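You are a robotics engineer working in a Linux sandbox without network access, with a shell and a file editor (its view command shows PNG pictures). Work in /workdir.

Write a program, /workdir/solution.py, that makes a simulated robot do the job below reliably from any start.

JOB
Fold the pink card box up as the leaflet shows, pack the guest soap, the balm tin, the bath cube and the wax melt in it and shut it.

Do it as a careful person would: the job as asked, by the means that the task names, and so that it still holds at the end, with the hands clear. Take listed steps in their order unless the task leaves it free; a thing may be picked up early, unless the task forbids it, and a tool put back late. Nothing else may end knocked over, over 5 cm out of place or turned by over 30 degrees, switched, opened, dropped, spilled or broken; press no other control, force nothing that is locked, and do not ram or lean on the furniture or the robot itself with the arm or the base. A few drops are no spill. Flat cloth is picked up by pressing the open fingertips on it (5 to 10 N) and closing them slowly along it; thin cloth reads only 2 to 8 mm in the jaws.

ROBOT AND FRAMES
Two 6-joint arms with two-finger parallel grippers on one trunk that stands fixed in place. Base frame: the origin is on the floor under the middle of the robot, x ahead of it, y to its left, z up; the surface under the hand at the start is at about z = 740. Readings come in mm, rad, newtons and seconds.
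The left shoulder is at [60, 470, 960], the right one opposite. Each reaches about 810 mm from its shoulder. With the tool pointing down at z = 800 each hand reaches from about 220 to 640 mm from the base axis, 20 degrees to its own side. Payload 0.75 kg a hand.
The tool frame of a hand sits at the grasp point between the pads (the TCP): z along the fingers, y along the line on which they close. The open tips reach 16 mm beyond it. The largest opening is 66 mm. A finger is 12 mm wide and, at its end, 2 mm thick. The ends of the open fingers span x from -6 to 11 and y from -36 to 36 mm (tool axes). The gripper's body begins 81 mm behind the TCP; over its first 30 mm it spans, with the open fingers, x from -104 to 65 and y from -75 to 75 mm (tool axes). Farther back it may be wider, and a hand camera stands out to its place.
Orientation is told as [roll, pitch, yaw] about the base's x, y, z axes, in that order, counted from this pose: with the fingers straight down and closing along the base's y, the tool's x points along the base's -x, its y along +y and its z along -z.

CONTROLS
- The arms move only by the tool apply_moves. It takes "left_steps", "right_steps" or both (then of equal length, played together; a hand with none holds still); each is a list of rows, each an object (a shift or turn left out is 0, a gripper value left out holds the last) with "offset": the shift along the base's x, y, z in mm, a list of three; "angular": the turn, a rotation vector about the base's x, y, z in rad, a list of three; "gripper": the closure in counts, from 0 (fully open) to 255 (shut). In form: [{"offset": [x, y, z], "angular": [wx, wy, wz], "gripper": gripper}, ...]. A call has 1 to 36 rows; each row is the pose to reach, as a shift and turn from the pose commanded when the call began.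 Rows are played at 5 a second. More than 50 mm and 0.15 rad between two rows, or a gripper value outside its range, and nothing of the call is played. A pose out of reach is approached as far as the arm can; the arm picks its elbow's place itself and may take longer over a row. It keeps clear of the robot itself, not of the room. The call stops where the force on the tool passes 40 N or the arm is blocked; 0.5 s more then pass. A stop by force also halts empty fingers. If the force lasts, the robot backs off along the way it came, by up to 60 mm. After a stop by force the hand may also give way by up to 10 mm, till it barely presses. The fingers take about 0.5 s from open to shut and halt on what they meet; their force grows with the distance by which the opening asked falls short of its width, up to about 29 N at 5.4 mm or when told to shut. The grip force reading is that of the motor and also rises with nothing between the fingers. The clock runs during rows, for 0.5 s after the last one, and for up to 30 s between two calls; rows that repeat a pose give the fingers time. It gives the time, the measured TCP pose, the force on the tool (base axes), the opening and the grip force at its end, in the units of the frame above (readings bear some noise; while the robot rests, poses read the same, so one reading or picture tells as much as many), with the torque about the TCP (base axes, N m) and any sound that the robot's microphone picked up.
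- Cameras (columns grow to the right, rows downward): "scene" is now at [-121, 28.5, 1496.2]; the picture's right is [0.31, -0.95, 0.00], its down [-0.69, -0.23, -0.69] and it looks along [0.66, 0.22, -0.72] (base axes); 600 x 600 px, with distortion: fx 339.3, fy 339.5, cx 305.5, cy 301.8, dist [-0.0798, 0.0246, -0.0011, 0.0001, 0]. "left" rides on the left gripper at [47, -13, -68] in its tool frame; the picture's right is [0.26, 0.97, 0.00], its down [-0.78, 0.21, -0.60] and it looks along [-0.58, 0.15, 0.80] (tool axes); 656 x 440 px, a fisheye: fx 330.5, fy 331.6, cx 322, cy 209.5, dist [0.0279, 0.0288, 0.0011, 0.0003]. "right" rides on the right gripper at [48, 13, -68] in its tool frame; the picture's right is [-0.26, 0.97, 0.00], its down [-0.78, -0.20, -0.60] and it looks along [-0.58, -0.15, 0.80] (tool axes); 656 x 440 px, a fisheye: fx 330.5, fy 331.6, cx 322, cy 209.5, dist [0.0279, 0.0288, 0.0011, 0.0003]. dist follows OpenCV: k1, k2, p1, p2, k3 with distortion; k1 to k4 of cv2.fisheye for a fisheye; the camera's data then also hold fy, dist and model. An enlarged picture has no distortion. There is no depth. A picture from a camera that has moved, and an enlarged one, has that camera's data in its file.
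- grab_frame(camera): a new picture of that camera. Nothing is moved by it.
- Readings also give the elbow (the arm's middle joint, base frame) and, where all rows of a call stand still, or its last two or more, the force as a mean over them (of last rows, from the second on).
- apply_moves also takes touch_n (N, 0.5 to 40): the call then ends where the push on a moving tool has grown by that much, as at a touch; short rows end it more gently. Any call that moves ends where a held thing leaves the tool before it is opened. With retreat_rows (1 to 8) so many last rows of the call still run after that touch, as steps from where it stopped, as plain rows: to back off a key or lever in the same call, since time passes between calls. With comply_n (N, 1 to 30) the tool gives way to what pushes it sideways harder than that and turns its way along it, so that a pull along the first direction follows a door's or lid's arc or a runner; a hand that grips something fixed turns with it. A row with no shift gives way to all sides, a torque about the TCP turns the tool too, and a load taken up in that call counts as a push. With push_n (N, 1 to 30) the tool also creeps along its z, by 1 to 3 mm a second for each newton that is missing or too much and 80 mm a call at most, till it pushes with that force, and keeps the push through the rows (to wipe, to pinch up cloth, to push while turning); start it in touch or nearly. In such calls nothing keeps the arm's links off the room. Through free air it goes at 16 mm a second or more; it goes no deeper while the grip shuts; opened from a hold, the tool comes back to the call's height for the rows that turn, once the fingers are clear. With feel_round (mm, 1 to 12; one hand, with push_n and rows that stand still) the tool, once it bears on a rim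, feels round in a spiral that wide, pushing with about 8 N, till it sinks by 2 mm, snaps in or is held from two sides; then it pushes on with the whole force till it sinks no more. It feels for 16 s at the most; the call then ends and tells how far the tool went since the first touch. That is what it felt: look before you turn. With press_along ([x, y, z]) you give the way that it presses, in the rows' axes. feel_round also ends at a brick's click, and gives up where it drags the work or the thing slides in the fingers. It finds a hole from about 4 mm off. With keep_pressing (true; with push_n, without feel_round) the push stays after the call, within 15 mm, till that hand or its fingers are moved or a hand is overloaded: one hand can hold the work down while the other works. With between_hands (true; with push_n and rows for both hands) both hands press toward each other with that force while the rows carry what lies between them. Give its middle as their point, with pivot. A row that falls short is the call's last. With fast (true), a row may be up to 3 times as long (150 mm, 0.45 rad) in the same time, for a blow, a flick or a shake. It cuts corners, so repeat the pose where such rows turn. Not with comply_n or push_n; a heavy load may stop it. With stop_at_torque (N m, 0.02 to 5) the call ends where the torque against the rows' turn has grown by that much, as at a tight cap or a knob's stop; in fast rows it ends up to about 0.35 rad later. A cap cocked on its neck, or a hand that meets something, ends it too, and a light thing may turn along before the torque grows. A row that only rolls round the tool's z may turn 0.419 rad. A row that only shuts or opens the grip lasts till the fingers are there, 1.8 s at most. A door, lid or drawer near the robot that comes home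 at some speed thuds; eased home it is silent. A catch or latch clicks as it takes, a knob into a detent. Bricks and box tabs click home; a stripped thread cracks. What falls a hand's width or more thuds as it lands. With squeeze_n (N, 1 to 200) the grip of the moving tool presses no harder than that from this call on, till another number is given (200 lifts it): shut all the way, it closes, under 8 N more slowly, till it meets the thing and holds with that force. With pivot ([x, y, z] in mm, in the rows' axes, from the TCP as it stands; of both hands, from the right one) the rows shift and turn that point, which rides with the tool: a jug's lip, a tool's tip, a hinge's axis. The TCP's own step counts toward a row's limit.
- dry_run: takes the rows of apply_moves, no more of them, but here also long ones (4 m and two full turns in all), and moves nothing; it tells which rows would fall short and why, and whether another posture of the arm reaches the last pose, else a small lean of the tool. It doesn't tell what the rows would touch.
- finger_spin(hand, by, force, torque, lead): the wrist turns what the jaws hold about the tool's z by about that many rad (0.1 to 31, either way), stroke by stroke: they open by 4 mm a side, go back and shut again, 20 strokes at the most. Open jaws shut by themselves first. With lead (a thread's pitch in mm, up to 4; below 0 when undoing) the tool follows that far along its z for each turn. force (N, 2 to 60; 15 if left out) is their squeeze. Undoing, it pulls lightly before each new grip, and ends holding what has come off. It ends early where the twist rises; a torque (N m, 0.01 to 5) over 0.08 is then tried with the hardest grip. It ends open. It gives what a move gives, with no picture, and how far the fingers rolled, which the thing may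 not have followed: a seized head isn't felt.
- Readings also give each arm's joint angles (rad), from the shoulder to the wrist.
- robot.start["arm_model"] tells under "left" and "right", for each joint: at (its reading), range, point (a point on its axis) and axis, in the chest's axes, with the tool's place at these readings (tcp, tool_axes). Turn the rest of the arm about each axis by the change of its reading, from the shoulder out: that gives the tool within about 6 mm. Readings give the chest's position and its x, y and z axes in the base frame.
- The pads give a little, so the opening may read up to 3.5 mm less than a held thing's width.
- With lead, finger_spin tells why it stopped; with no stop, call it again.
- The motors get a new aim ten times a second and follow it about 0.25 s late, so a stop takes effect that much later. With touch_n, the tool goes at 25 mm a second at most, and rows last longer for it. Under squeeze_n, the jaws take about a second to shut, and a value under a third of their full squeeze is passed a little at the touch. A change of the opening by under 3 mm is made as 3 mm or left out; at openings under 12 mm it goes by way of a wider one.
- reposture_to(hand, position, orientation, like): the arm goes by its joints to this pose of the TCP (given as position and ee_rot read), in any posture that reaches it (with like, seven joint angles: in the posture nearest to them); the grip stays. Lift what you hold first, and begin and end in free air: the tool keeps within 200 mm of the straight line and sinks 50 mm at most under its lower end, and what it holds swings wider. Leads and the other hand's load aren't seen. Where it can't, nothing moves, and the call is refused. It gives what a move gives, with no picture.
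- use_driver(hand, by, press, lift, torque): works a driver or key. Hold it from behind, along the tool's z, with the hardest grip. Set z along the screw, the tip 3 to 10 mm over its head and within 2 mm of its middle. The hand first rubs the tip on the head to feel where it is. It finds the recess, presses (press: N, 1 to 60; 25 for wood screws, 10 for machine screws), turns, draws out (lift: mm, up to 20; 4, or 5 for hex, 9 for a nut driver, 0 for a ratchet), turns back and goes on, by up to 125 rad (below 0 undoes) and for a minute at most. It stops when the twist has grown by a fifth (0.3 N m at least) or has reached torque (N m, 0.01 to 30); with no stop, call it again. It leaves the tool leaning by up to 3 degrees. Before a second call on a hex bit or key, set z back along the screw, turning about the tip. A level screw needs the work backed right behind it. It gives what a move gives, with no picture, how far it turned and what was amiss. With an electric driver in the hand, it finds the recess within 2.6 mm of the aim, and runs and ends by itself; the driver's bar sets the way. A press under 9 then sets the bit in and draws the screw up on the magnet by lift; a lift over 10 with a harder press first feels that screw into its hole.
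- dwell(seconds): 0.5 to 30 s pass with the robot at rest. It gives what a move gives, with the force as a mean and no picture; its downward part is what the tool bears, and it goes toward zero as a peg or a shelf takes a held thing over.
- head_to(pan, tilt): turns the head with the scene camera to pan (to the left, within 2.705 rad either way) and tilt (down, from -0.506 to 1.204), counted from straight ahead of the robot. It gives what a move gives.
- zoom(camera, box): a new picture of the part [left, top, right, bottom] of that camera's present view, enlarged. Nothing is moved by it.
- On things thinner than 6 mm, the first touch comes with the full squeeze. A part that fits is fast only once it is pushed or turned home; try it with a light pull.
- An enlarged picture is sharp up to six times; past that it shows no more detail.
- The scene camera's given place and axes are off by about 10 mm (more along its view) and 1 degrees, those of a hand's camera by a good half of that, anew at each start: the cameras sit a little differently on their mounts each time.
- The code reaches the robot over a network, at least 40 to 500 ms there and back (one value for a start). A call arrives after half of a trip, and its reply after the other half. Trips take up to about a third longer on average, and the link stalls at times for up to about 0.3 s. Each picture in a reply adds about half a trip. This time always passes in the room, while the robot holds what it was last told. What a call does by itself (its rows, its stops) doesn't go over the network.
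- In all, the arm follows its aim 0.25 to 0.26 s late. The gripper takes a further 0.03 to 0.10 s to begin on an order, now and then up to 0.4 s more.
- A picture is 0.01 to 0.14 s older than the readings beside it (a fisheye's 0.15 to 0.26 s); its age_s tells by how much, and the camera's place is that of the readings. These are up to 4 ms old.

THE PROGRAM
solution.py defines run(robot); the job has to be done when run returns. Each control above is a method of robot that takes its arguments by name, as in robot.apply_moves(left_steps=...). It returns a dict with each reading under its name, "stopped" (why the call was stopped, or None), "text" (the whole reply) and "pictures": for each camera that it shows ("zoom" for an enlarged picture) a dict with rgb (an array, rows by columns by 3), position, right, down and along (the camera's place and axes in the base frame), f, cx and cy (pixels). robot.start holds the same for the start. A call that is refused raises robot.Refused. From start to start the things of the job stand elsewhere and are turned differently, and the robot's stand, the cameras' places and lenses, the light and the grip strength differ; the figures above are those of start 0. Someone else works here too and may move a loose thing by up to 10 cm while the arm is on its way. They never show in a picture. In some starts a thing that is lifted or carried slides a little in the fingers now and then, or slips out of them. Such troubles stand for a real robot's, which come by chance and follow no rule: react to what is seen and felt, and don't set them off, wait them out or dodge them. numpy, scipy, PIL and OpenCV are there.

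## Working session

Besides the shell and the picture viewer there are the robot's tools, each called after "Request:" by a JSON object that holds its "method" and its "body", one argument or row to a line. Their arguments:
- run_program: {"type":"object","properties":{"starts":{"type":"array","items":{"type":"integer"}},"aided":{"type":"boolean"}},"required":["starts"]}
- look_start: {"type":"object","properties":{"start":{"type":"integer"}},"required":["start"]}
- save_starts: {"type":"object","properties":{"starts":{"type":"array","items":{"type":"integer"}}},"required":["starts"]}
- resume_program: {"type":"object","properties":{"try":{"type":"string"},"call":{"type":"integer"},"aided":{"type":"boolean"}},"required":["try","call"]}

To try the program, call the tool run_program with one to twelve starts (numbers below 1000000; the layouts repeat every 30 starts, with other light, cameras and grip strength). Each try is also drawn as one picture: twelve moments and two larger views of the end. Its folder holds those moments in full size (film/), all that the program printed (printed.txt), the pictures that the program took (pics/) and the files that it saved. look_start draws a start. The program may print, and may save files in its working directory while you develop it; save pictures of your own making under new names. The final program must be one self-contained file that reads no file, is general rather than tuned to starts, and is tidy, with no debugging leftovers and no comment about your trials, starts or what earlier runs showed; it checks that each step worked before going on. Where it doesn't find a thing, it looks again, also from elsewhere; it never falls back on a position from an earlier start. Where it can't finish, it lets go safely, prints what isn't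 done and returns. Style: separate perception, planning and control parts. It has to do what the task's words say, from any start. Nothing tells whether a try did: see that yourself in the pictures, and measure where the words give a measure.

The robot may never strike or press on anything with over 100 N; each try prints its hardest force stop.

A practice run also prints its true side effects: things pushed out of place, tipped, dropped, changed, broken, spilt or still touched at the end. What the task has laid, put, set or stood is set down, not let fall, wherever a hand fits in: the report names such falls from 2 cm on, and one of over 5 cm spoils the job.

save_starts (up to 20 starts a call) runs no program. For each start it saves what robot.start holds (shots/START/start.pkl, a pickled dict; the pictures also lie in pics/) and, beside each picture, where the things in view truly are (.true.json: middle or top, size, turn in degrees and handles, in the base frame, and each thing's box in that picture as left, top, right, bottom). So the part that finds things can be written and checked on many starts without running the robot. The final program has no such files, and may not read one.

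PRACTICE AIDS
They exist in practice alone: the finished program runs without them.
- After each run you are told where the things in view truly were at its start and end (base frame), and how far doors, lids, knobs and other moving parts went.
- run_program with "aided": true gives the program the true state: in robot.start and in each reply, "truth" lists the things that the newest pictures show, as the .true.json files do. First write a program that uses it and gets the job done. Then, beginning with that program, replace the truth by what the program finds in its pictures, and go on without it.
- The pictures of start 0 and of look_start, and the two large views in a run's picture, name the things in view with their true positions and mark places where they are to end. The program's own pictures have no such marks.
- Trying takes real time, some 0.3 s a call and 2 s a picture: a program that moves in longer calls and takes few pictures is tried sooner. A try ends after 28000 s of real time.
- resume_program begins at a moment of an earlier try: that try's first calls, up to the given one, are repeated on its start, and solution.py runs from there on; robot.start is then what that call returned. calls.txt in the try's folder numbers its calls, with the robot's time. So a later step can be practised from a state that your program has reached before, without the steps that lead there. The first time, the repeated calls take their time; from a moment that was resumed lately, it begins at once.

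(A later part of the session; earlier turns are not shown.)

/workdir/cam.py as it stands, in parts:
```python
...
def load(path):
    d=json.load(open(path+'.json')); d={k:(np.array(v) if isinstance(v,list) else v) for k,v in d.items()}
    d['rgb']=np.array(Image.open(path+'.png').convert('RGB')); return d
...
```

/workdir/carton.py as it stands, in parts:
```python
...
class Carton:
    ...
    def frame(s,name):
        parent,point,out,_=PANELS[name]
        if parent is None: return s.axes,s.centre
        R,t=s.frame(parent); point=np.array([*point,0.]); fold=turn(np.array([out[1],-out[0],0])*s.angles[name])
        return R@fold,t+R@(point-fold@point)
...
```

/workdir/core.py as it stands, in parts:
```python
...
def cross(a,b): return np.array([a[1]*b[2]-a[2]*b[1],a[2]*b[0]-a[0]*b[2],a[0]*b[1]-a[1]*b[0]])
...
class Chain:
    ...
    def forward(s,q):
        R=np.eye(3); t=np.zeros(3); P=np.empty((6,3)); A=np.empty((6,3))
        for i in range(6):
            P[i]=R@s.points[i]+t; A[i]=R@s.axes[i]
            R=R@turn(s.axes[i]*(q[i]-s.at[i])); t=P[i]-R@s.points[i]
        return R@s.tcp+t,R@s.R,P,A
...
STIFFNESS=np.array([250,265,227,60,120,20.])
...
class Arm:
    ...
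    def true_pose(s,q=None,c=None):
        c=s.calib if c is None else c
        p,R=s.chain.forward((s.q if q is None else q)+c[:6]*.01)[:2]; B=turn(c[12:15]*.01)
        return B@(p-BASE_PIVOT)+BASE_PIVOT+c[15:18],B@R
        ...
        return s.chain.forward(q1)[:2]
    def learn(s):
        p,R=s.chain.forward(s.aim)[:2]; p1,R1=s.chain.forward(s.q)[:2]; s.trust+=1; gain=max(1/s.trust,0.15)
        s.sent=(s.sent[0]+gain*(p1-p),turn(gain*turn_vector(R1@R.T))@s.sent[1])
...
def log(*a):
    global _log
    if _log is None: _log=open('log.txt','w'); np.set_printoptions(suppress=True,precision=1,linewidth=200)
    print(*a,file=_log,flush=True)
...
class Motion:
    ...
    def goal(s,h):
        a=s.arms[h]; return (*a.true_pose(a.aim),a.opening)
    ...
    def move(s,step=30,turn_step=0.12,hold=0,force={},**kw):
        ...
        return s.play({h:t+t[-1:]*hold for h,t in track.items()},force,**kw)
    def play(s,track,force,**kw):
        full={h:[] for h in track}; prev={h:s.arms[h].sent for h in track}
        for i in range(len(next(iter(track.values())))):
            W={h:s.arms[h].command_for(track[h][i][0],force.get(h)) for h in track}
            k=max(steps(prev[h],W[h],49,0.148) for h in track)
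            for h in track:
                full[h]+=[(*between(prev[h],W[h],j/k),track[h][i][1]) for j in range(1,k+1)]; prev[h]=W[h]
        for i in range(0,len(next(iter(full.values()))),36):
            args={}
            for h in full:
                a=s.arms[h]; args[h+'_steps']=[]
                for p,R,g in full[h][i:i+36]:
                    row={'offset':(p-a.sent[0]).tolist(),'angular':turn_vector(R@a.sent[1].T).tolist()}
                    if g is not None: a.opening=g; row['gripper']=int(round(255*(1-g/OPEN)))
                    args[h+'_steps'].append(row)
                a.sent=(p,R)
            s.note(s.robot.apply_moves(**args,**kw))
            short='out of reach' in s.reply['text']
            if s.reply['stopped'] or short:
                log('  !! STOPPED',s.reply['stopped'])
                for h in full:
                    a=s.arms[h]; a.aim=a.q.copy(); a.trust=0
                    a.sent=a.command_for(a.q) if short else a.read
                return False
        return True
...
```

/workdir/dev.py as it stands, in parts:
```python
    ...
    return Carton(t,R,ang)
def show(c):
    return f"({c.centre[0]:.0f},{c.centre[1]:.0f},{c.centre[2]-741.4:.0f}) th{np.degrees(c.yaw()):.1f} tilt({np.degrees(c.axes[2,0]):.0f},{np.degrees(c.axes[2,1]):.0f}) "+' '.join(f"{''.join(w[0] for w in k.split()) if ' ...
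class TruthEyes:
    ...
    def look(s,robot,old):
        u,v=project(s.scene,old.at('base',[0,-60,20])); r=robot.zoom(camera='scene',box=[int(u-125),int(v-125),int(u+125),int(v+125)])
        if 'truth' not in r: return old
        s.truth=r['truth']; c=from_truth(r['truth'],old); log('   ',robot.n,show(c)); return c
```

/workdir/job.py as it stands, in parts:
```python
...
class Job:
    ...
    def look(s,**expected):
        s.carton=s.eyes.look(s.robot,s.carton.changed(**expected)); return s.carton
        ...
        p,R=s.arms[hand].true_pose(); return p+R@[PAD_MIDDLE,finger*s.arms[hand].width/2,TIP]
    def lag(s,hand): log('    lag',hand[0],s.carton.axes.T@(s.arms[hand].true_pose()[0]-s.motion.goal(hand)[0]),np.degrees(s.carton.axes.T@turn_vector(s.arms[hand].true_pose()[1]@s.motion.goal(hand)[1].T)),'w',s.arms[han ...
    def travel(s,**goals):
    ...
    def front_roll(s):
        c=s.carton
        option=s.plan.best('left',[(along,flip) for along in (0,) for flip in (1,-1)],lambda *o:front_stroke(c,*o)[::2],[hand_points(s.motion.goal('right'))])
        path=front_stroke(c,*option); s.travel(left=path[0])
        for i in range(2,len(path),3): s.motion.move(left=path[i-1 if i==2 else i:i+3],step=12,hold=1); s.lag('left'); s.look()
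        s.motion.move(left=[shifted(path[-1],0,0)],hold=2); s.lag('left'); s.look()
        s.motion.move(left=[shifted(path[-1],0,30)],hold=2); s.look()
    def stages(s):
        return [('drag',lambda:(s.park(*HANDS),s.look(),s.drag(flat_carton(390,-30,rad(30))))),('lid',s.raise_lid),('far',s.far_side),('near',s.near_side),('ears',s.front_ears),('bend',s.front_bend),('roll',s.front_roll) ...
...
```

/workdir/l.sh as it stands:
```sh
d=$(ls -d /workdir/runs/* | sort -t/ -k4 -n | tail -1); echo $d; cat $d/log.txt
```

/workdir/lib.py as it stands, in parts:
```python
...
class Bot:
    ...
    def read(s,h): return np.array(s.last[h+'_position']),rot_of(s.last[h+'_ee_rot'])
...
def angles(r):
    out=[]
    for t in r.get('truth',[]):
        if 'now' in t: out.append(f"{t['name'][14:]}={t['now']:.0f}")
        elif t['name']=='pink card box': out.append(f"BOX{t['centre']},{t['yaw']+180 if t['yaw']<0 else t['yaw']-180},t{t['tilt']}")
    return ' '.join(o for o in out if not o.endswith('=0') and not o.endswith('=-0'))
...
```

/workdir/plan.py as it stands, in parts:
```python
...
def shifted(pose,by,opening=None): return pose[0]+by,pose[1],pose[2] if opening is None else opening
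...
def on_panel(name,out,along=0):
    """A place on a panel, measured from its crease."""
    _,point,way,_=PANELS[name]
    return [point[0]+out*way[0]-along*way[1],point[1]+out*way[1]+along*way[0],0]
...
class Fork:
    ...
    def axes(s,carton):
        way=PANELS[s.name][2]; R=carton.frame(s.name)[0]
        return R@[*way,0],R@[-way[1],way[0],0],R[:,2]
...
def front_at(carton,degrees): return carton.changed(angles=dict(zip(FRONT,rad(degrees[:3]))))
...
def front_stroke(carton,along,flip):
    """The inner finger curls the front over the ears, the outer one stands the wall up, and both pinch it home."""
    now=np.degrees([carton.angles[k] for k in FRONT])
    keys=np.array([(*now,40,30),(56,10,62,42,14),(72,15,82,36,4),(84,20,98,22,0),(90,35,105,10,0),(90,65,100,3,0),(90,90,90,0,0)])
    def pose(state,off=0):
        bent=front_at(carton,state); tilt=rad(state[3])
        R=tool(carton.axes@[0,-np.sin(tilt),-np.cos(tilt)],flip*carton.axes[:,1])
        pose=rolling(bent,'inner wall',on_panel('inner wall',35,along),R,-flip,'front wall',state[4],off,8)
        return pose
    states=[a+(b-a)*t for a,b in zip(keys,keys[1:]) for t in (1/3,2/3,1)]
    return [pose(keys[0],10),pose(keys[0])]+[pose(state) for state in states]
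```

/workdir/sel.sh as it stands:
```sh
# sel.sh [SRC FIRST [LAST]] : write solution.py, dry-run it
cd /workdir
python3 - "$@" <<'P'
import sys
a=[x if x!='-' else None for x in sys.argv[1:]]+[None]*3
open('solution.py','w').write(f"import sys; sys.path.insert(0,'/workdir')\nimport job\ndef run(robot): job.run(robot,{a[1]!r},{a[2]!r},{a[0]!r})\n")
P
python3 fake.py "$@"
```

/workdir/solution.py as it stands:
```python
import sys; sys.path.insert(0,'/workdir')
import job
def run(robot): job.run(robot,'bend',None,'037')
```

```bash
cd /workdir
python3 - <<'P'
s=open('core.py').read()
s=s.replace("    def learn(s):","""    def force_to_close_in(s):
        \"\"\"The added force at the fingertips that would take up the present lag.\"\"\"
        p,R,P,A=s.chain.forward(s.aim); levers=np.cross(A,p+16*R[:,2]-P)
        return np.linalg.solve(levers.T@(levers*1e-3/STIFFNESS[:,None]),levers.T@(s.aim-s.q))
    def learn(s):""")
s=s.replace("    def play(s,","""    def follow(s,hand,path,most,force=np.zeros(3),watch=None):
        \"\"\"Pose by pose against a load, pushing as much harder as the arm has lagged.\"\"\"
        for pose in path:
            if not s.move(**{hand:[pose]},force={hand:force},step=15): break
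            if watch: watch(force)
            force=force+0.8*s.arms[hand].force_to_close_in(); force*=min(1,most/np.linalg.norm(force))
        return force
    def play(s,""")
open('core.py','w').write(s)
s=open('plan.py').read()
s=s.replace("(*now,40,30),(56,10,62,42,14),(72,15,82,36,4),(84,20,98,22,0),(90,35,105,10,0),(90,65,100,3,0),(90,90,90,0,0)",
 "(*now,40,30),(58,16,48,40,20),(62,22,72,34,10),(64,30,90,25,3),(66,45,98,16,0),(78,62,98,7,0),(88,78,94,2,0),(90,90,90,0,0)")
s=s.replace("on_panel('inner wall',35,along)","on_panel('inner wall',37,along)")
open('plan.py','w').write(s)
s=open('job.py').read()
a=s.index("        for i in range(2,len(path),3)"); b=s.index("    def stages(s")
s=s[:a]+'''        def watch(F): log('    F',c.axes.T@F); s.lag('left'); s.look()
        F=s.motion.follow('left',path[1:],25,watch=watch)
        s.motion.move(left=[shifted(path[-1],0,0)],hold=2); s.lag('left'); s.look()
        s.motion.move(left=[shifted(path[-1],0,30)],hold=2); s.look()
'''+s[b:]
open('job.py','w').write(s)
s=open('dev.py').read()
s=s.replace("""for k,v in c.angles.items() if abs(v)>.015)""","""for k,v in c.angles.items() if (abs(v)>.015 if old is None else abs(v-old.angles[k])>.012))""").replace("def show(c):","def show(c,old=None):")
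s=s.replace("log('   ',robot.n,show(c)); return c","log('   ',robot.n,show(c,getattr(s,'last',None))); s.last=c; return c")
open('dev.py','w').write(s)
P
sh sel.sh 038 roll
```

```text
== roll at call 145
  plan left [0, 1] margin 30
== end at call 196
fake done
```

Request:
{"method": "resume_program", "body": {
  "try": "038_start0",
  "call": 145,
  "aided": true
}}

```text
start 0: the program ran to its end; ended at 324 s after 51 calls; force stops 0; side effects: treat box is still touched; treat box inner is still touched; picture: runs/039_start0/film.png
truly, at the start (base frame, mm): pink card box middle [493.0, -20.0, 741.0], turned -171.0 degrees; guest soap middle [393.0, 302.0, 757.0], turned -89.0 degrees; pink card box inside top [493.0, -22.0, 743.0], turned -171.0 degrees; balm tin middle [460.0, 276.0, 755.0], turned -93.0 degrees; bath cube middle [528.0, 303.0, 758.0], turned -100.0 degrees; wax melt middle [594.0, 279.0, 755.0], turned -87.0 degrees; pink card box right side middle [372.0, -40.0, 741.0], turned to 0.0 degrees (shut 90.0, open 0.0); pink card box right front ear middle [355.0, 67.0, 741.0], turned to -0.0 degrees (shut 90.0, open 0.0); pink card box right back ear middle [390.0, -145.0, 741.0], turned to 0.0 degrees (shut 90.0, open 0.0); pink card box front wall middle [476.0, 86.0, 741.0], turned to -0.0 degrees (shut 90.0, open 0.0); pink card box back wall middle [510.0, -126.0, 741.0], turned to -0.0 degrees (shut 90.0, open 0.0); pink card box wall top middle [471.0, 114.0, 741.0], turned to -0.0 degrees (shut 90.0, open 0.0); treat tray middle [492.0, 281.0, 745.0], turned -93.0 degrees; pink card box inner wall middle [467.0, 142.0, 741.0], turned to -0.0 degrees (shut 90.0, open 0.0); pink card box right lid wing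 middle [417.0, -248.0, 741.0], turned to 0.0 degrees (shut 90.0, open 0.0); pink card box lid middle [527.0, -227.0, 741.0], turned to 0.0 degrees (shut 90.0, open 0.0)
truly, at the end (base frame, mm): pink card box middle [413.0, -44.0, 741.0], turned -168.0 degrees; guest soap middle [393.0, 302.0, 757.0], turned -89.0 degrees; pink card box inside top [413.0, -46.0, 743.0], turned -168.0 degrees; balm tin middle [460.0, 276.0, 755.0], turned -93.0 degrees; wax melt middle [594.0, 279.0, 755.0], turned -87.0 degrees; pink card box front wall middle [391.0, 61.0, 741.0], turned to -0.0 degrees (shut 90.0, open 0.0); pink card box inner wall middle [390.0, 69.0, 752.0], turned to 144.1 degrees (shut 90.0, open 0.0); pink card box back wall middle [435.0, -150.0, 741.0], turned to 0.1 degrees (shut 90.0, open 0.0); pink card box wall top middle [385.0, 89.0, 742.0], turned to 14.8 degrees (shut 90.0, open 0.0); pink card box left front ear middle [479.0, 56.0, 778.0], turned to 77.2 degrees (shut 90.0, open 0.0); pink card box right front ear middle [311.0, 23.0, 778.0], turned to 72.4 degrees (shut 90.0, open 0.0); pink card box left back ear middle [542.0, -127.0, 763.0], turned to 0.0 degrees (shut 90.0, open 0.0); pink card box left side middle [520.0, -22.0, 763.0], turned to 59.1 degrees (shut 90.0, open 0.0); pink card box right back ear middle [327.0, -171.0, 763.0], turned to -0.2 degrees (shut 90.0, open 0.0); pink card box right side middle [305.0, -67.0, 763.0], turned to 58.6 degrees (shut 90.0, open 0.0); pink card box lid middle [454.0, -246.0, 766.0], turned to 18.4 degrees (shut 90.0, open 0.0)
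truly, parts that move: pink card box right side turns from 90 (shut) to 0 (open) degrees: 0 at the start, 0 to 67.5 on the way, 58.6 at the end; pink card box right front ear turns from 90 (shut) to 0 (open) degrees: -0 at the start, -0 to 91.5 on the way, 72.4 at the end; pink card box right back ear turns from 90 (shut) to 0 (open) degrees: 0 at the start, -0.2 to 0 on the way, -0.2 at the end; pink card box front wall turns from 90 (shut) to 0 (open) degrees: -0 at the start, -0 to 59.3 on the way, -0 at the end; pink card box back wall turns from 90 (shut) to 0 (open) degrees: -0 at the start, -2.4 to 1.2 on the way, 0.1 at the end; pink card box wall top turns from 90 (shut) to 0 (open) degrees: -0 at the start, -0 to 27.4 on the way, 14.8 at the end; pink card box inner wall turns from 90 (shut) to 0 (open) degrees: -0 at the start, -0 to 151.8 on the way, 144.1 at the end; pink card box right lid wing turns from 90 (shut) to 0 (open) degrees: 0 at the start, 0 to 0.1 on the way, 0.1 at the end
```

```bash
cd /workdir; sh l.sh | tr '\n' '~' | sed 's/~    lag/ lag/g; s/~    \([0-9]\)/ \1/g' | tr '~' '\n' | sed 's/ tilt(-*0,-*0)//; s/  */ /g'
```

```text
/workdir/runs/039_start0
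== roll at call 145
 plan left [0, 1] margin 30
 F [0. 0. 0.] lag l [-1.5 -0.3 -2.3] [-0. 0.2 -0.1] w 0.0 150 (412,-43,0) th11.8 fw=26 wt=10 iw=32 lid=18 flap=1 fs=68 ffe=77 ns=65 nfe=70
 F [-0.4 3.2 3.1] lag l [ 0.9 1.9 -1.3] [0.3 0.2 0.5] w 0.0 152 (412,-43,0) th11.8 fw=38 iw=34
 F [-0.7 1.1 3. ] lag l [1.5 0.9 2.8] [-0.2 0.1 0.7] w 0.0 154 (412,-43,0) th11.8 fw=46 wt=14 iw=43
 F [ 0.1 -3.6 -0.9] lag l [2.3 0.7 0.8] [-0.2 0.2 0.6] w 0.0 156 (412,-43,0) th11.8 fw=56 wt=17 iw=49 ns=64 nfe=72
 F [-0.8 -4.7 -1.6] lag l [ 2.4 -1. 1.2] [-0.4 0.4 0.5] w 0.0 158 (412,-43,0) th11.8 fw=59 wt=19 iw=55 nfe=74
 F [-2.5 -2.3 -0.6] lag l [1.7 0. 4.2] [-0.5 0.1 -0.1] w 54.8 160 (412,-43,0) th11.7 fw=29 wt=23 iw=70 fs=67 nfe=70
 F [-1.6 -6.7 -5.3] lag l [2.4 5.1 0.3] [0.2 0.7 0.7] w 51.6 162 (412,-44,0) th11.8 fw=25 wt=24 iw=86 nfe=74
 F [ -0.4 -16.7 -10.9] lag l [ 2.7 -2.2 -0.1] [-0.6 0.3 0.7] w 48.8 164 (413,-45,0) th11.6 fw=30 wt=27 iw=110 fs=69 ffe=92 ns=66 nfe=92
 F [ -3.5 -10.6 -6.8] lag l [ 1.2 -1.9 0.7] [-0.4 0.4 0.5] w 44.8 166 (413,-45,0) th11.6 fw=27 wt=25 iw=114 ffe=90 nfe=90
 F [-4.9 -7.3 -5. ] lag l [-0.6 -1.5 0.7] [-0.5 0.4 0.5] w 41.2 168 (413,-45,0) th11.7 fw=26 wt=24 iw=120
 F [-4.8 -5.7 -4.5] lag l [-1.4 -0.1 -0.4] [-0.2 0.6 0.4] w 37.2 170 (413,-45,0) th11.6 fw=25 iw=126
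 F [-4. -5.5 -4.5] lag l [-2.5 -1.3 -0.7] [-0. 0.7 0.2] w 34.4 172 (413,-45,0) th11.6 iw=131
 F [-3. -4. -3.5] lag l [-2.9 -1.1 -0. ] [-0.4 0.2 0.3] w 31.2 174 (413,-45,0) th11.6 iw=134
 F [-1.6 -3.3 -3.6] lag l [-2.8 -1.7 -1. ] [-0.1 0.1 0.1] w 28.4 176 (413,-45,0) th11.6 wt=22 iw=139
 F [-0.8 -1.2 -2.1] lag l [-2.5 -1. 0.4] [-0.4 0.4 0.2] w 24.8 178 (413,-45,0) th11.6 wt=21 iw=140
 F [ 0.6 -1.1 -2.6] lag l [-1.9 -0.6 0.4] [-0.2 0.1 -0.2] w 21.6 180 (413,-45,0) th11.6 iw=143 nfe=88
 F [ 1.7 -1.3 -3.2] lag l [-0.7 -0.6 -0. ] [-0.1 -0.1 0.3] w 18.8 182 (413,-45,0) th11.6 iw=146 ffe=87 nfe=87
 F [ 1.8 -0.6 -2.9] lag l [-0.3 -0.6 0.1] [-0.2 0.1 0.2] w 18.8 184 (413,-45,0) th11.6 iw=148 ffe=86 nfe=82
 F [ 1.8 -0.1 -2.6] lag l [-0.2 -0. 0.1] [-0.2 -0.2 0. ] w 14.8 186 (413,-45,0) th11.6 iw=150 ffe=83 ns=64 nfe=79
 F [ 1.9 -0.1 -2.7] lag l [ 0. -0.3 -0.1] [-0.3 -0.2 -0.1] w 14.4 188 (413,-45,0) th11.6 iw=151 ffe=80 nfe=78
 F [ 1.7 0.5 -2.2] lag l [ 0.1 -0.4 -0.4] [-0.4 -0. 0.1] w 11.6 190 (413,-45,0) th11.5 iw=152 ffe=78 nfe=77
 F [ 1.3 1.4 -1.5] lag l [0.1 0.3 0.2] [-0.2 -0.3 -0.1] w 9.2 192 (413,-45,0) th11.5 fw=22 ffe=77 nfe=76 lag l [ 0. 0.3 -0.9] [ 0.1 -0.2 -0.1] w 0.0 194 (413,-45,0) th11.5 tilt(0,0) wt=18 iw=146 fs=59 ffe=81 ns=59 nfe=80 196 (413,-44,0) th11.6 tilt(0,0) fw=-0 wt=15 iw=144 ffe=77 nfe=72
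== end at call 196
```

```bash
cd /workdir; python3 - <<'P'
s=open('plan.py').read()
s=s.replace("(*now,40,30),(58,16,48,40,20),(62,22,72,34,10),(64,30,90,25,3),(66,45,98,16,0),(78,62,98,7,0),(88,78,94,2,0),(90,90,90,0,0)",
 "(*now,42,60),(58,16,48,48,22),(64,20,68,50,3),(66,28,88,34,0),(68,45,98,18,0),(78,62,98,8,0),(88,78,94,2,0),(90,90,90,0,0)")
s=s.replace("state[4],off,8)","state[4],off,np.interp(state[4],[0,10],[4,150]))")
open('plan.py','w').write(s)
s=open('core.py').read()
s=s.replace("0.8*s.arms[hand].force_to","0.6*s.arms[hand].force_to")
open('core.py','w').write(s)
P
cat > l.sh <<'E'
d=$(ls -d /workdir/runs/* | sort -t/ -k4 -n | tail -1); echo $d
cat $d/log.txt | tr '\n' '~' | sed 's/~    lag/ lag/g; s/\(w [0-9.]*\)~    \([0-9]\)/\1 \2/g' | tr '~' '\n' | sed 's/ tilt(-*0,-*0)//; s/  */ /g; s/\[ /[/g; s/ \]/]/g'
E
sed -i "s/,np.degrees(s.carton.axes.T@turn_vector(s.arms\[hand\].true_pose()\[1\]@s.motion.goal(hand)\[1\].T)),'w'/,'w'/" job.py
python3 - <<'P'
import sys,pickle; sys.path.insert(0,'/workdir')
from job import *
j=pickle.load(open('/workdir/runs/038_start0/ck_roll.pkl','rb')); c=j.carton
for p in front_stroke(c,0,1):
    t=[c.axes.T@(p[0]+p[1]@[2,f*p[2]/2,16]-c.centre)-[0,81.5,0] for f in (-1,1)]; print(np.round(t[0][1:]),np.round(t[1][1:]),round(p[2]),end=' | ')
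P
sh sel.sh 038 roll
```

```text
[77. 56.] [127.  12.] 66 | [68. 59.] [117.  15.] 66 | [51. 72.] [98. 26.] 66 | [31. 80.] [77. 33.] 66 | [11. 82.] [51. 38.] 60 | [ 3. 79.] [41. 37.] 57 | [-3. 76.] [31. 36.] 53 | [-9. 71.] [22. 35.] 48 | [-13.  66.] [20. 34.] 46 | [-15.  60.] [18. 33.] 43 | [-17.  54.] [16. 32.] 39 | [-18.  48.] [14. 30.] 37 | [-17.  42.] [13. 28.] 33 | [-16.  36.] [12. 27.] 30 | [-17.  32.] [10. 25.] 27 | [-16.  27.] [ 8. 23.] 25 | [-16.  24.] [ 6. 21.] 22 | [-15.  21.] [ 4. 19.] 19 | [-14.  19.] [ 3. 17.] 17 | [-13.  16.] [ 2. 16.] 15 | [-11.  16.] [ 2. 15.] 13 | [-10.  15.] [ 2. 15.] 12 | [-8. 14.] [ 1. 14.] 10 | == roll at call 145
  plan left [0, 1] margin 30
== end at call 196
fake done
```

```bash
cd /workdir; sed -i "s/(78,62,98,8,0),(88,78,94,2,0),(90,90,90,0,0)/(78,62,98,6,0),(88,78,94,-3,0),(90,90,90,-5,0)/" plan.py; sh sel.sh 038 roll
```

```text
== roll at call 145
  plan left [0, 1] margin 30
== end at call 196
fake done
```

Request:
{"method": "resume_program", "body": {
  "try": "038_start0",
  "call": 145,
  "aided": true
}}

```text
start 0: the program ran to its end; ended at 315 s after 36 calls; force stops 1, the hardest at 40 N; side effects: treat box is still touched; treat box inner is still touched; picture: runs/040_start0/film.png
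truly, at the start (base frame, mm): pink card box middle [493.0, -20.0, 741.0], turned -171.0 degrees; guest soap middle [393.0, 302.0, 757.0], turned -89.0 degrees; pink card box inside top [493.0, -22.0, 743.0], turned -171.0 degrees; balm tin middle [460.0, 276.0, 755.0], turned -93.0 degrees; bath cube middle [528.0, 303.0, 758.0], turned -100.0 degrees; wax melt middle [594.0, 279.0, 755.0], turned -87.0 degrees; pink card box right side middle [372.0, -40.0, 741.0], turned to 0.0 degrees (shut 90.0, open 0.0); pink card box right front ear middle [355.0, 67.0, 741.0], turned to -0.0 degrees (shut 90.0, open 0.0); pink card box right back ear middle [390.0, -145.0, 741.0], turned to 0.0 degrees (shut 90.0, open 0.0); pink card box front wall middle [476.0, 86.0, 741.0], turned to -0.0 degrees (shut 90.0, open 0.0); pink card box back wall middle [510.0, -126.0, 741.0], turned to -0.0 degrees (shut 90.0, open 0.0); pink card box wall top middle [471.0, 114.0, 741.0], turned to -0.0 degrees (shut 90.0, open 0.0); treat tray middle [492.0, 281.0, 745.0], turned -93.0 degrees; pink card box inner wall middle [467.0, 142.0, 741.0], turned to -0.0 degrees (shut 90.0, open 0.0); pink card box right lid wing middle [417.0, -248.0, 741.0], turned to 0.0 degrees (shut 90.0, open 0.0); pink card box lid middle [527.0, -227.0, 741.0], turned to 0.0 degrees (shut 90.0, open 0.0)
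truly, at the end (base frame, mm): pink card box middle [416.0, -53.0, 741.0], turned -169.0 degrees; guest soap middle [393.0, 302.0, 757.0], turned -89.0 degrees; pink card box inside top [416.0, -55.0, 743.0], turned -169.0 degrees; balm tin middle [460.0, 276.0, 755.0], turned -93.0 degrees; bath cube middle [528.0, 303.0, 758.0], turned -100.0 degrees; wax melt middle [594.0, 279.0, 755.0], turned -87.0 degrees; pink card box wall top middle [401.0, 18.0, 795.0], turned to 22.3 degrees (shut 90.0, open 0.0); pink card box inner wall middle [407.0, -8.0, 801.0], turned to 51.9 degrees (shut 90.0, open 0.0); pink card box front wall middle [400.0, 23.0, 767.0], turned to 98.3 degrees (shut 90.0, open 0.0); pink card box back wall middle [437.0, -158.0, 741.0], turned to 0.0 degrees (shut 90.0, open 0.0); pink card box right front ear middle [324.0, -9.0, 773.0], turned to 125.9 degrees (shut 90.0, open 0.0); pink card box left side middle [518.0, -32.0, 766.0], turned to 73.3 degrees (shut 90.0, open 0.0); pink card box left back ear middle [539.0, -137.0, 766.0], turned to 0.0 degrees (shut 90.0, open 0.0); pink card box right side middle [314.0, -74.0, 766.0], turned to 72.3 degrees (shut 90.0, open 0.0); pink card box right back ear middle [335.0, -178.0, 766.0], turned to -0.2 degrees (shut 90.0, open 0.0); pink card box lid middle [457.0, -254.0, 767.0], turned to 19.2 degrees (shut 90.0, open 0.0)
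truly, parts that move: pink card box right side turns from 90 (shut) to 0 (open) degrees: 0 at the start, 0 to 76.6 on the way, 72.3 at the end; pink card box right front ear turns from 90 (shut) to 0 (open) degrees: -0 at the start, -0 to 131.5 on the way, 125.9 at the end; pink card box right back ear turns from 90 (shut) to 0 (open) degrees: 0 at the start, -0.2 to 0 on the way, -0.2 at the end; pink card box front wall turns from 90 (shut) to 0 (open) degrees: -0 at the start, -0 to 98.3 on the way, 98.3 at the end; pink card box back wall turns from 90 (shut) to 0 (open) degrees: -0 at the start, -0 to 0.1 on the way, 0 at the end; pink card box wall top turns from 90 (shut) to 0 (open) degrees: -0 at the start, -0 to 22.3 on the way, 22.3 at the end; pink card box inner wall turns from 90 (shut) to 0 (open) degrees: -0 at the start, -0 to 66.8 on the way, 51.9 at the end; pink card box right lid wing turns from 90 (shut) to 0 (open) degrees: 0 at the start, 0 to 0 on the way, 0 at the end
```

```bash
cd /workdir; sh l.sh
```

```text
/workdir/runs/040_start0
== roll at call 145
 plan left [0, 1] margin 30
 F [0. 0. 0.] lag l [-1.6 0.7 -1.7] w 65.6 150 (412,-43,0) th11.8 fw=26 wt=10 iw=32 lid=18 flap=1 fs=68 ffe=77 ns=65 nfe=70
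 F [0.5 0. 0.6] lag l [0.2 2. -2.7] w 65.6 152 (412,-43,0) th11.8 fw=37 wt=11 iw=36
 F [0. -0.4 1.8] lag l [1.1 -0.2 3.7] w 65.6 154 (412,-43,0) th11.8 fw=46 wt=14 iw=44
 F [0.9 -3.6 -1.7] lag l [1.1 -0.3 -0.2] w 59.6 156 (412,-43,0) th11.8 fw=57 wt=17 iw=49 ns=64 nfe=72
 F [0.1 -2.3 -0.8] lag l [1.2 -0.3 0.9] w 56.4 158 (412,-43,0) th11.7 fw=61 wt=18 iw=53 nfe=74
 F [-0.5 -1.9 -0.8] lag l [1.3 0.1 2.2] w 52.4 160 (412,-43,0) th11.8 fw=63 wt=19 iw=56 ffe=78 nfe=76
 F [-0.2 -3.9 -2.7] lag l [1.3 -1.9 3.1] w 47.6 162 (413,-43,0) th11.8 fw=67 wt=20 iw=60 fs=67 ffe=79 ns=64 nfe=82
 F [-0.7 -2.8 -3.2] lag l [1.1 -3.2 5.3] w 45.6 164 (412,-43,0) th11.8 fw=70 wt=21 iw=64 ffe=86 ns=66 nfe=88
 F [-0.9 -1.7 -4.6] lag l [1.4 -5.5 8.8] w 43.6 166 (412,-43,0) th11.8 fw=76 ffe=94 nfe=96
 F [-1. 0.4 -6.9] lag l [1.6 -7.8 11.9] w 40.8 168 (412,-43,0) th11.9 fw=82 wt=19 fs=69 ffe=103 ns=67 nfe=106
 F [-0.7 3. -10.1] lag l [1.9 -9.3 15.5] w 39.6 170 (412,-43,0) th11.8 fw=85 fs=70 ffe=108 ns=68 nfe=110
 F [-0.1 4.6 -15.1] lag l [1.7 -11.9 18.4] w 36.8 172 (412,-43,0) th11.7 fw=90 wt=18 iw=66 fs=72 ffe=116 ns=71 nfe=119
 F [0.7 7.2 -20.8] lag l [1.8 -12.8 21.3] w 33.2 174 (412,-43,0) th11.8 fw=94 iw=67 fs=75 ffe=124 ns=74 nfe=127
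 F [1.5 7.3 -23.9] lag l [1.9 -13.8 24.1] w 31.2 176 (412,-43,0) th11.8 fw=96 wt=19 fs=77 ffe=128 ns=76 nfe=132
 text: stopped in row 1 (left hand): the force on the tool passed its limit at 40 N (the readings are from after the stop); the commanded pose is now the measured one
 !! STOPPED stopped in row 1 (left hand): the force on the tool passed its limit at 40 N (the readings are from after the stop); the commanded pose is now the measured one lag l [5.3 -18.8 46.5] w 0.0 179 (414,-47,0) th11.5 fw=97 iw=53 fs=72 ffe=119 ns=73 nfe=120
 181 (416,-53,0) th11.4 fw=98 wt=22 iw=52 fs=73 ffe=124 nfe=126
== end at call 181
```

```bash
cd /workdir; python3 - <<'P'
s=open('core.py').read()
a=s.index("    def follow(s"); b=s.index("    def play(s,")
s=s[:a]+'''    def lag(s,hand): return np.linalg.norm(s.arms[hand].true_pose()[0]-s.goal(hand)[0])
    def follow(s,hand,path,loads,most,near=2.5,watch=None):
        """Pose by pose against the loads, pushing as much harder as the arm lags; False where it falls behind."""
        extra=np.zeros(3)
        for pose,load in zip(path,loads):
            for _ in range(4):
                force=load+extra; force=force*min(1,most/max(np.linalg.norm(force),1e-9))
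                if not s.move(**{hand:[pose]},force={hand:force},step=15): return False
                if watch: watch(force)
                extra=force-load+0.7*s.arms[hand].force_to_close_in()
                if s.lag(hand)<near: break
            if s.lag(hand)>3*near: return False
        return True
'''+s[b:]
open('core.py','w').write(s)
s=open('plan.py').read()
s=s.replace("    return [pose(keys[0],10),pose(keys[0])]+[pose(state) for state in states]",
"""    loads=[np.interp(state[1]+state[2],[keys[0,1]+keys[0,2],93],[0,12])*front_at(carton,state).frame('inner wall')[0][:,2] for state in states]
    return [pose(keys[0],10)]+[pose(state) for state in states],loads""")
open('plan.py','w').write(s)
s=open('job.py').read()
s=s.replace("front_stroke(c,*o)[::2]","front_stroke(c,*o)[0][::2]").replace("path=front_stroke(c,*option)","path,loads=front_stroke(c,*option)")
s=s.replace("F=s.motion.follow('left',path[1:],25,watch=watch)","if not s.motion.follow('left',path[1:],loads,25,watch=watch): return")
open('job.py','w').write(s)
P
sh sel.sh 038 roll
```

```text
== roll at call 145
  plan left [0, 1] margin 30
== end at call 216
fake done
```

Request:
{"method": "resume_program", "body": {
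  "try": "038_start0",
  "call": 145,
  "aided": true
}}

```text
start 0: the program ran to its end; ended at 314 s after 39 calls; force stops 0; side effects: treat box is still touched; treat box inner is still touched; picture: runs/041_start0/film.png
truly, at the start (base frame, mm): pink card box middle [493.0, -20.0, 741.0], turned -171.0 degrees; guest soap middle [393.0, 302.0, 757.0], turned -89.0 degrees; pink card box inside top [493.0, -22.0, 743.0], turned -171.0 degrees; balm tin middle [460.0, 276.0, 755.0], turned -93.0 degrees; bath cube middle [528.0, 303.0, 758.0], turned -100.0 degrees; wax melt middle [594.0, 279.0, 755.0], turned -87.0 degrees; pink card box right side middle [372.0, -40.0, 741.0], turned to 0.0 degrees (shut 90.0, open 0.0); pink card box right front ear middle [355.0, 67.0, 741.0], turned to -0.0 degrees (shut 90.0, open 0.0); pink card box right back ear middle [390.0, -145.0, 741.0], turned to 0.0 degrees (shut 90.0, open 0.0); pink card box front wall middle [476.0, 86.0, 741.0], turned to -0.0 degrees (shut 90.0, open 0.0); pink card box back wall middle [510.0, -126.0, 741.0], turned to -0.0 degrees (shut 90.0, open 0.0); pink card box wall top middle [471.0, 114.0, 741.0], turned to -0.0 degrees (shut 90.0, open 0.0); treat tray middle [492.0, 281.0, 745.0], turned -93.0 degrees; pink card box inner wall middle [467.0, 142.0, 741.0], turned to -0.0 degrees (shut 90.0, open 0.0); pink card box right lid wing middle [417.0, -248.0, 741.0], turned to 0.0 degrees (shut 90.0, open 0.0); pink card box lid middle [527.0, -227.0, 741.0], turned to 0.0 degrees (shut 90.0, open 0.0)
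truly, at the end (base frame, mm): pink card box middle [412.0, -43.0, 741.0], turned -168.0 degrees; guest soap middle [393.0, 302.0, 757.0], turned -89.0 degrees; pink card box inside top [413.0, -45.0, 743.0], turned -168.0 degrees; balm tin middle [460.0, 276.0, 755.0], turned -93.0 degrees; bath cube middle [528.0, 303.0, 758.0], turned -100.0 degrees; wax melt middle [594.0, 279.0, 755.0], turned -87.0 degrees; pink card box wall top middle [394.0, 45.0, 795.0], turned to 21.0 degrees (shut 90.0, open 0.0); pink card box inner wall middle [399.0, 21.0, 802.0], turned to 70.7 degrees (shut 90.0, open 0.0); pink card box front wall middle [395.0, 41.0, 767.0], turned to 79.0 degrees (shut 90.0, open 0.0); pink card box back wall middle [434.0, -148.0, 741.0], turned to 0.1 degrees (shut 90.0, open 0.0); pink card box left front ear middle [474.0, 41.0, 775.0], turned to 105.8 degrees (shut 90.0, open 0.0); pink card box right front ear middle [321.0, 8.0, 775.0], turned to 108.9 degrees (shut 90.0, open 0.0); pink card box left back ear middle [536.0, -126.0, 766.0], turned to 0.0 degrees (shut 90.0, open 0.0); pink card box left side middle [515.0, -22.0, 766.0], turned to 71.4 degrees (shut 90.0, open 0.0); pink card box right back ear middle [331.0, -169.0, 765.0], turned to -0.2 degrees (shut 90.0, open 0.0); pink card box right side middle [309.0, -65.0, 766.0], turned to 69.9 degrees (shut 90.0, open 0.0)
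truly, parts that move: pink card box right side turns from 90 (shut) to 0 (open) degrees: 0 at the start, 0 to 69.9 on the way, 69.9 at the end; pink card box right front ear turns from 90 (shut) to 0 (open) degrees: -0 at the start, -0 to 108.9 on the way, 108.9 at the end; pink card box right back ear turns from 90 (shut) to 0 (open) degrees: 0 at the start, -0.2 to 0 on the way, -0.2 at the end; pink card box front wall turns from 90 (shut) to 0 (open) degrees: -0 at the start, -0 to 79.1 on the way, 79 at the end; pink card box back wall turns from 90 (shut) to 0 (open) degrees: -0 at the start, -0 to 0.1 on the way, 0.1 at the end; pink card box wall top turns from 90 (shut) to 0 (open) degrees: -0 at the start, -0 to 22.1 on the way, 21 at the end; pink card box inner wall turns from 90 (shut) to 0 (open) degrees: -0 at the start, -0 to 70.7 on the way, 70.7 at the end; pink card box right lid wing turns from 90 (shut) to 0 (open) degrees: 0 at the start, 0 to 0 on the way, 0 at the end
```

```bash
cd /workdir; sh l.sh
```

```text
/workdir/runs/041_start0
== roll at call 145
 plan left [0, 1] margin 30
 F [0. -1.7 0.1] lag l [0.4 1.1 -1.] w 65.6 150 (412,-43,0) th11.8 fw=36 wt=12 iw=38 lid=18 flap=1 fs=68 ffe=77 ns=65 nfe=70
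 F [-0.2 -4.1 -0.7] lag l [-0.2 -0.6 1.8] w 65.6 152 (412,-43,0) th11.8 fw=47 wt=14 iw=44
 F [0.5 -6.2 -4.2] lag l [-0.1 0.4 -1.4] w 59.6 154 (412,-43,0) th11.8 fw=58 wt=16 iw=48 ns=64 nfe=73
 F [0.1 -6.2 -5.] lag l [0.1 -0.3 -1.8] w 56.4 156 (412,-43,0) th11.8 fw=60 wt=19 iw=55 nfe=74
 F [-1.1 -3.5 -4.8] lag l [0.3 1.5 -1.9] w 52.8 158 (412,-43,0) th11.8 fw=62 wt=21 iw=61 ns=64 nfe=77
 F [-1.2 -4. -7.] lag l [0.2 0.8 -0.9] w 48.0 160 (412,-43,0) th11.8 fw=65 wt=22 iw=65 ffe=80 ns=66 nfe=83
 F [-1.2 -3.2 -8.7] lag l [0.3 -2.2 3.] w 46.0 162 (412,-43,0) th11.8 fw=71 ffe=89 nfe=91
 F [-1.2 -2. -9.5] lag l [0.3 -2.4 3.] w 46.0 164 (412,-43,0) th11.8 
 F [-1.5 -0.1 -9.8] lag l [0.4 -2.6 2.9] w 46.0 166 (412,-43,0) th11.8 
 F [-2. 2.4 -9.8] lag l [0.3 -2.4 2.7] w 46.4 168 (412,-43,0) th11.8 
 F [-2.4 6.6 -10.3] lag l [0.4 -2.5 6.9] w 44.4 170 (412,-43,0) th11.8 fw=74 ffe=94 nfe=97
 F [-0.9 3.9 -15.2] lag l [0.4 -2.9 6.6] w 44.8 172 (412,-43,0) th11.8 ffe=95 nfe=98
 F [0.2 2.6 -19.] lag l [0.3 -3.3 5.9] w 44.8 174 (412,-43,0) th11.8 ffe=96 nfe=99
 F [0.8 3. -21.6] lag l [0.2 -3.5 5.5] w 45.2 176 (412,-43,0) th11.8 ffe=97 nfe=100
 F [1.2 6.2 -23.7] lag l [0.3 -4.4 10.1] w 42.4 178 (412,-43,0) th11.9 fw=77 iw=69 fs=70 ffe=102 ns=68 nfe=104
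 F [2.6 3.4 -24.6] lag l [0.3 -4.9 9.7] w 42.4 180 (412,-43,0) th11.8 ffe=103 nfe=106
 F [3.4 2.1 -24.7] lag l [0.4 -6.5 8.7] w 42.4 182 (412,-43,0) th11.8 fw=79 fs=71 ffe=105 ns=69 nfe=108
 F [3.2 5.1 -24.3] lag l [0.5 -6.5 8.5] w 42.4 184 (412,-43,0) th11.8 
== end at call 184
```

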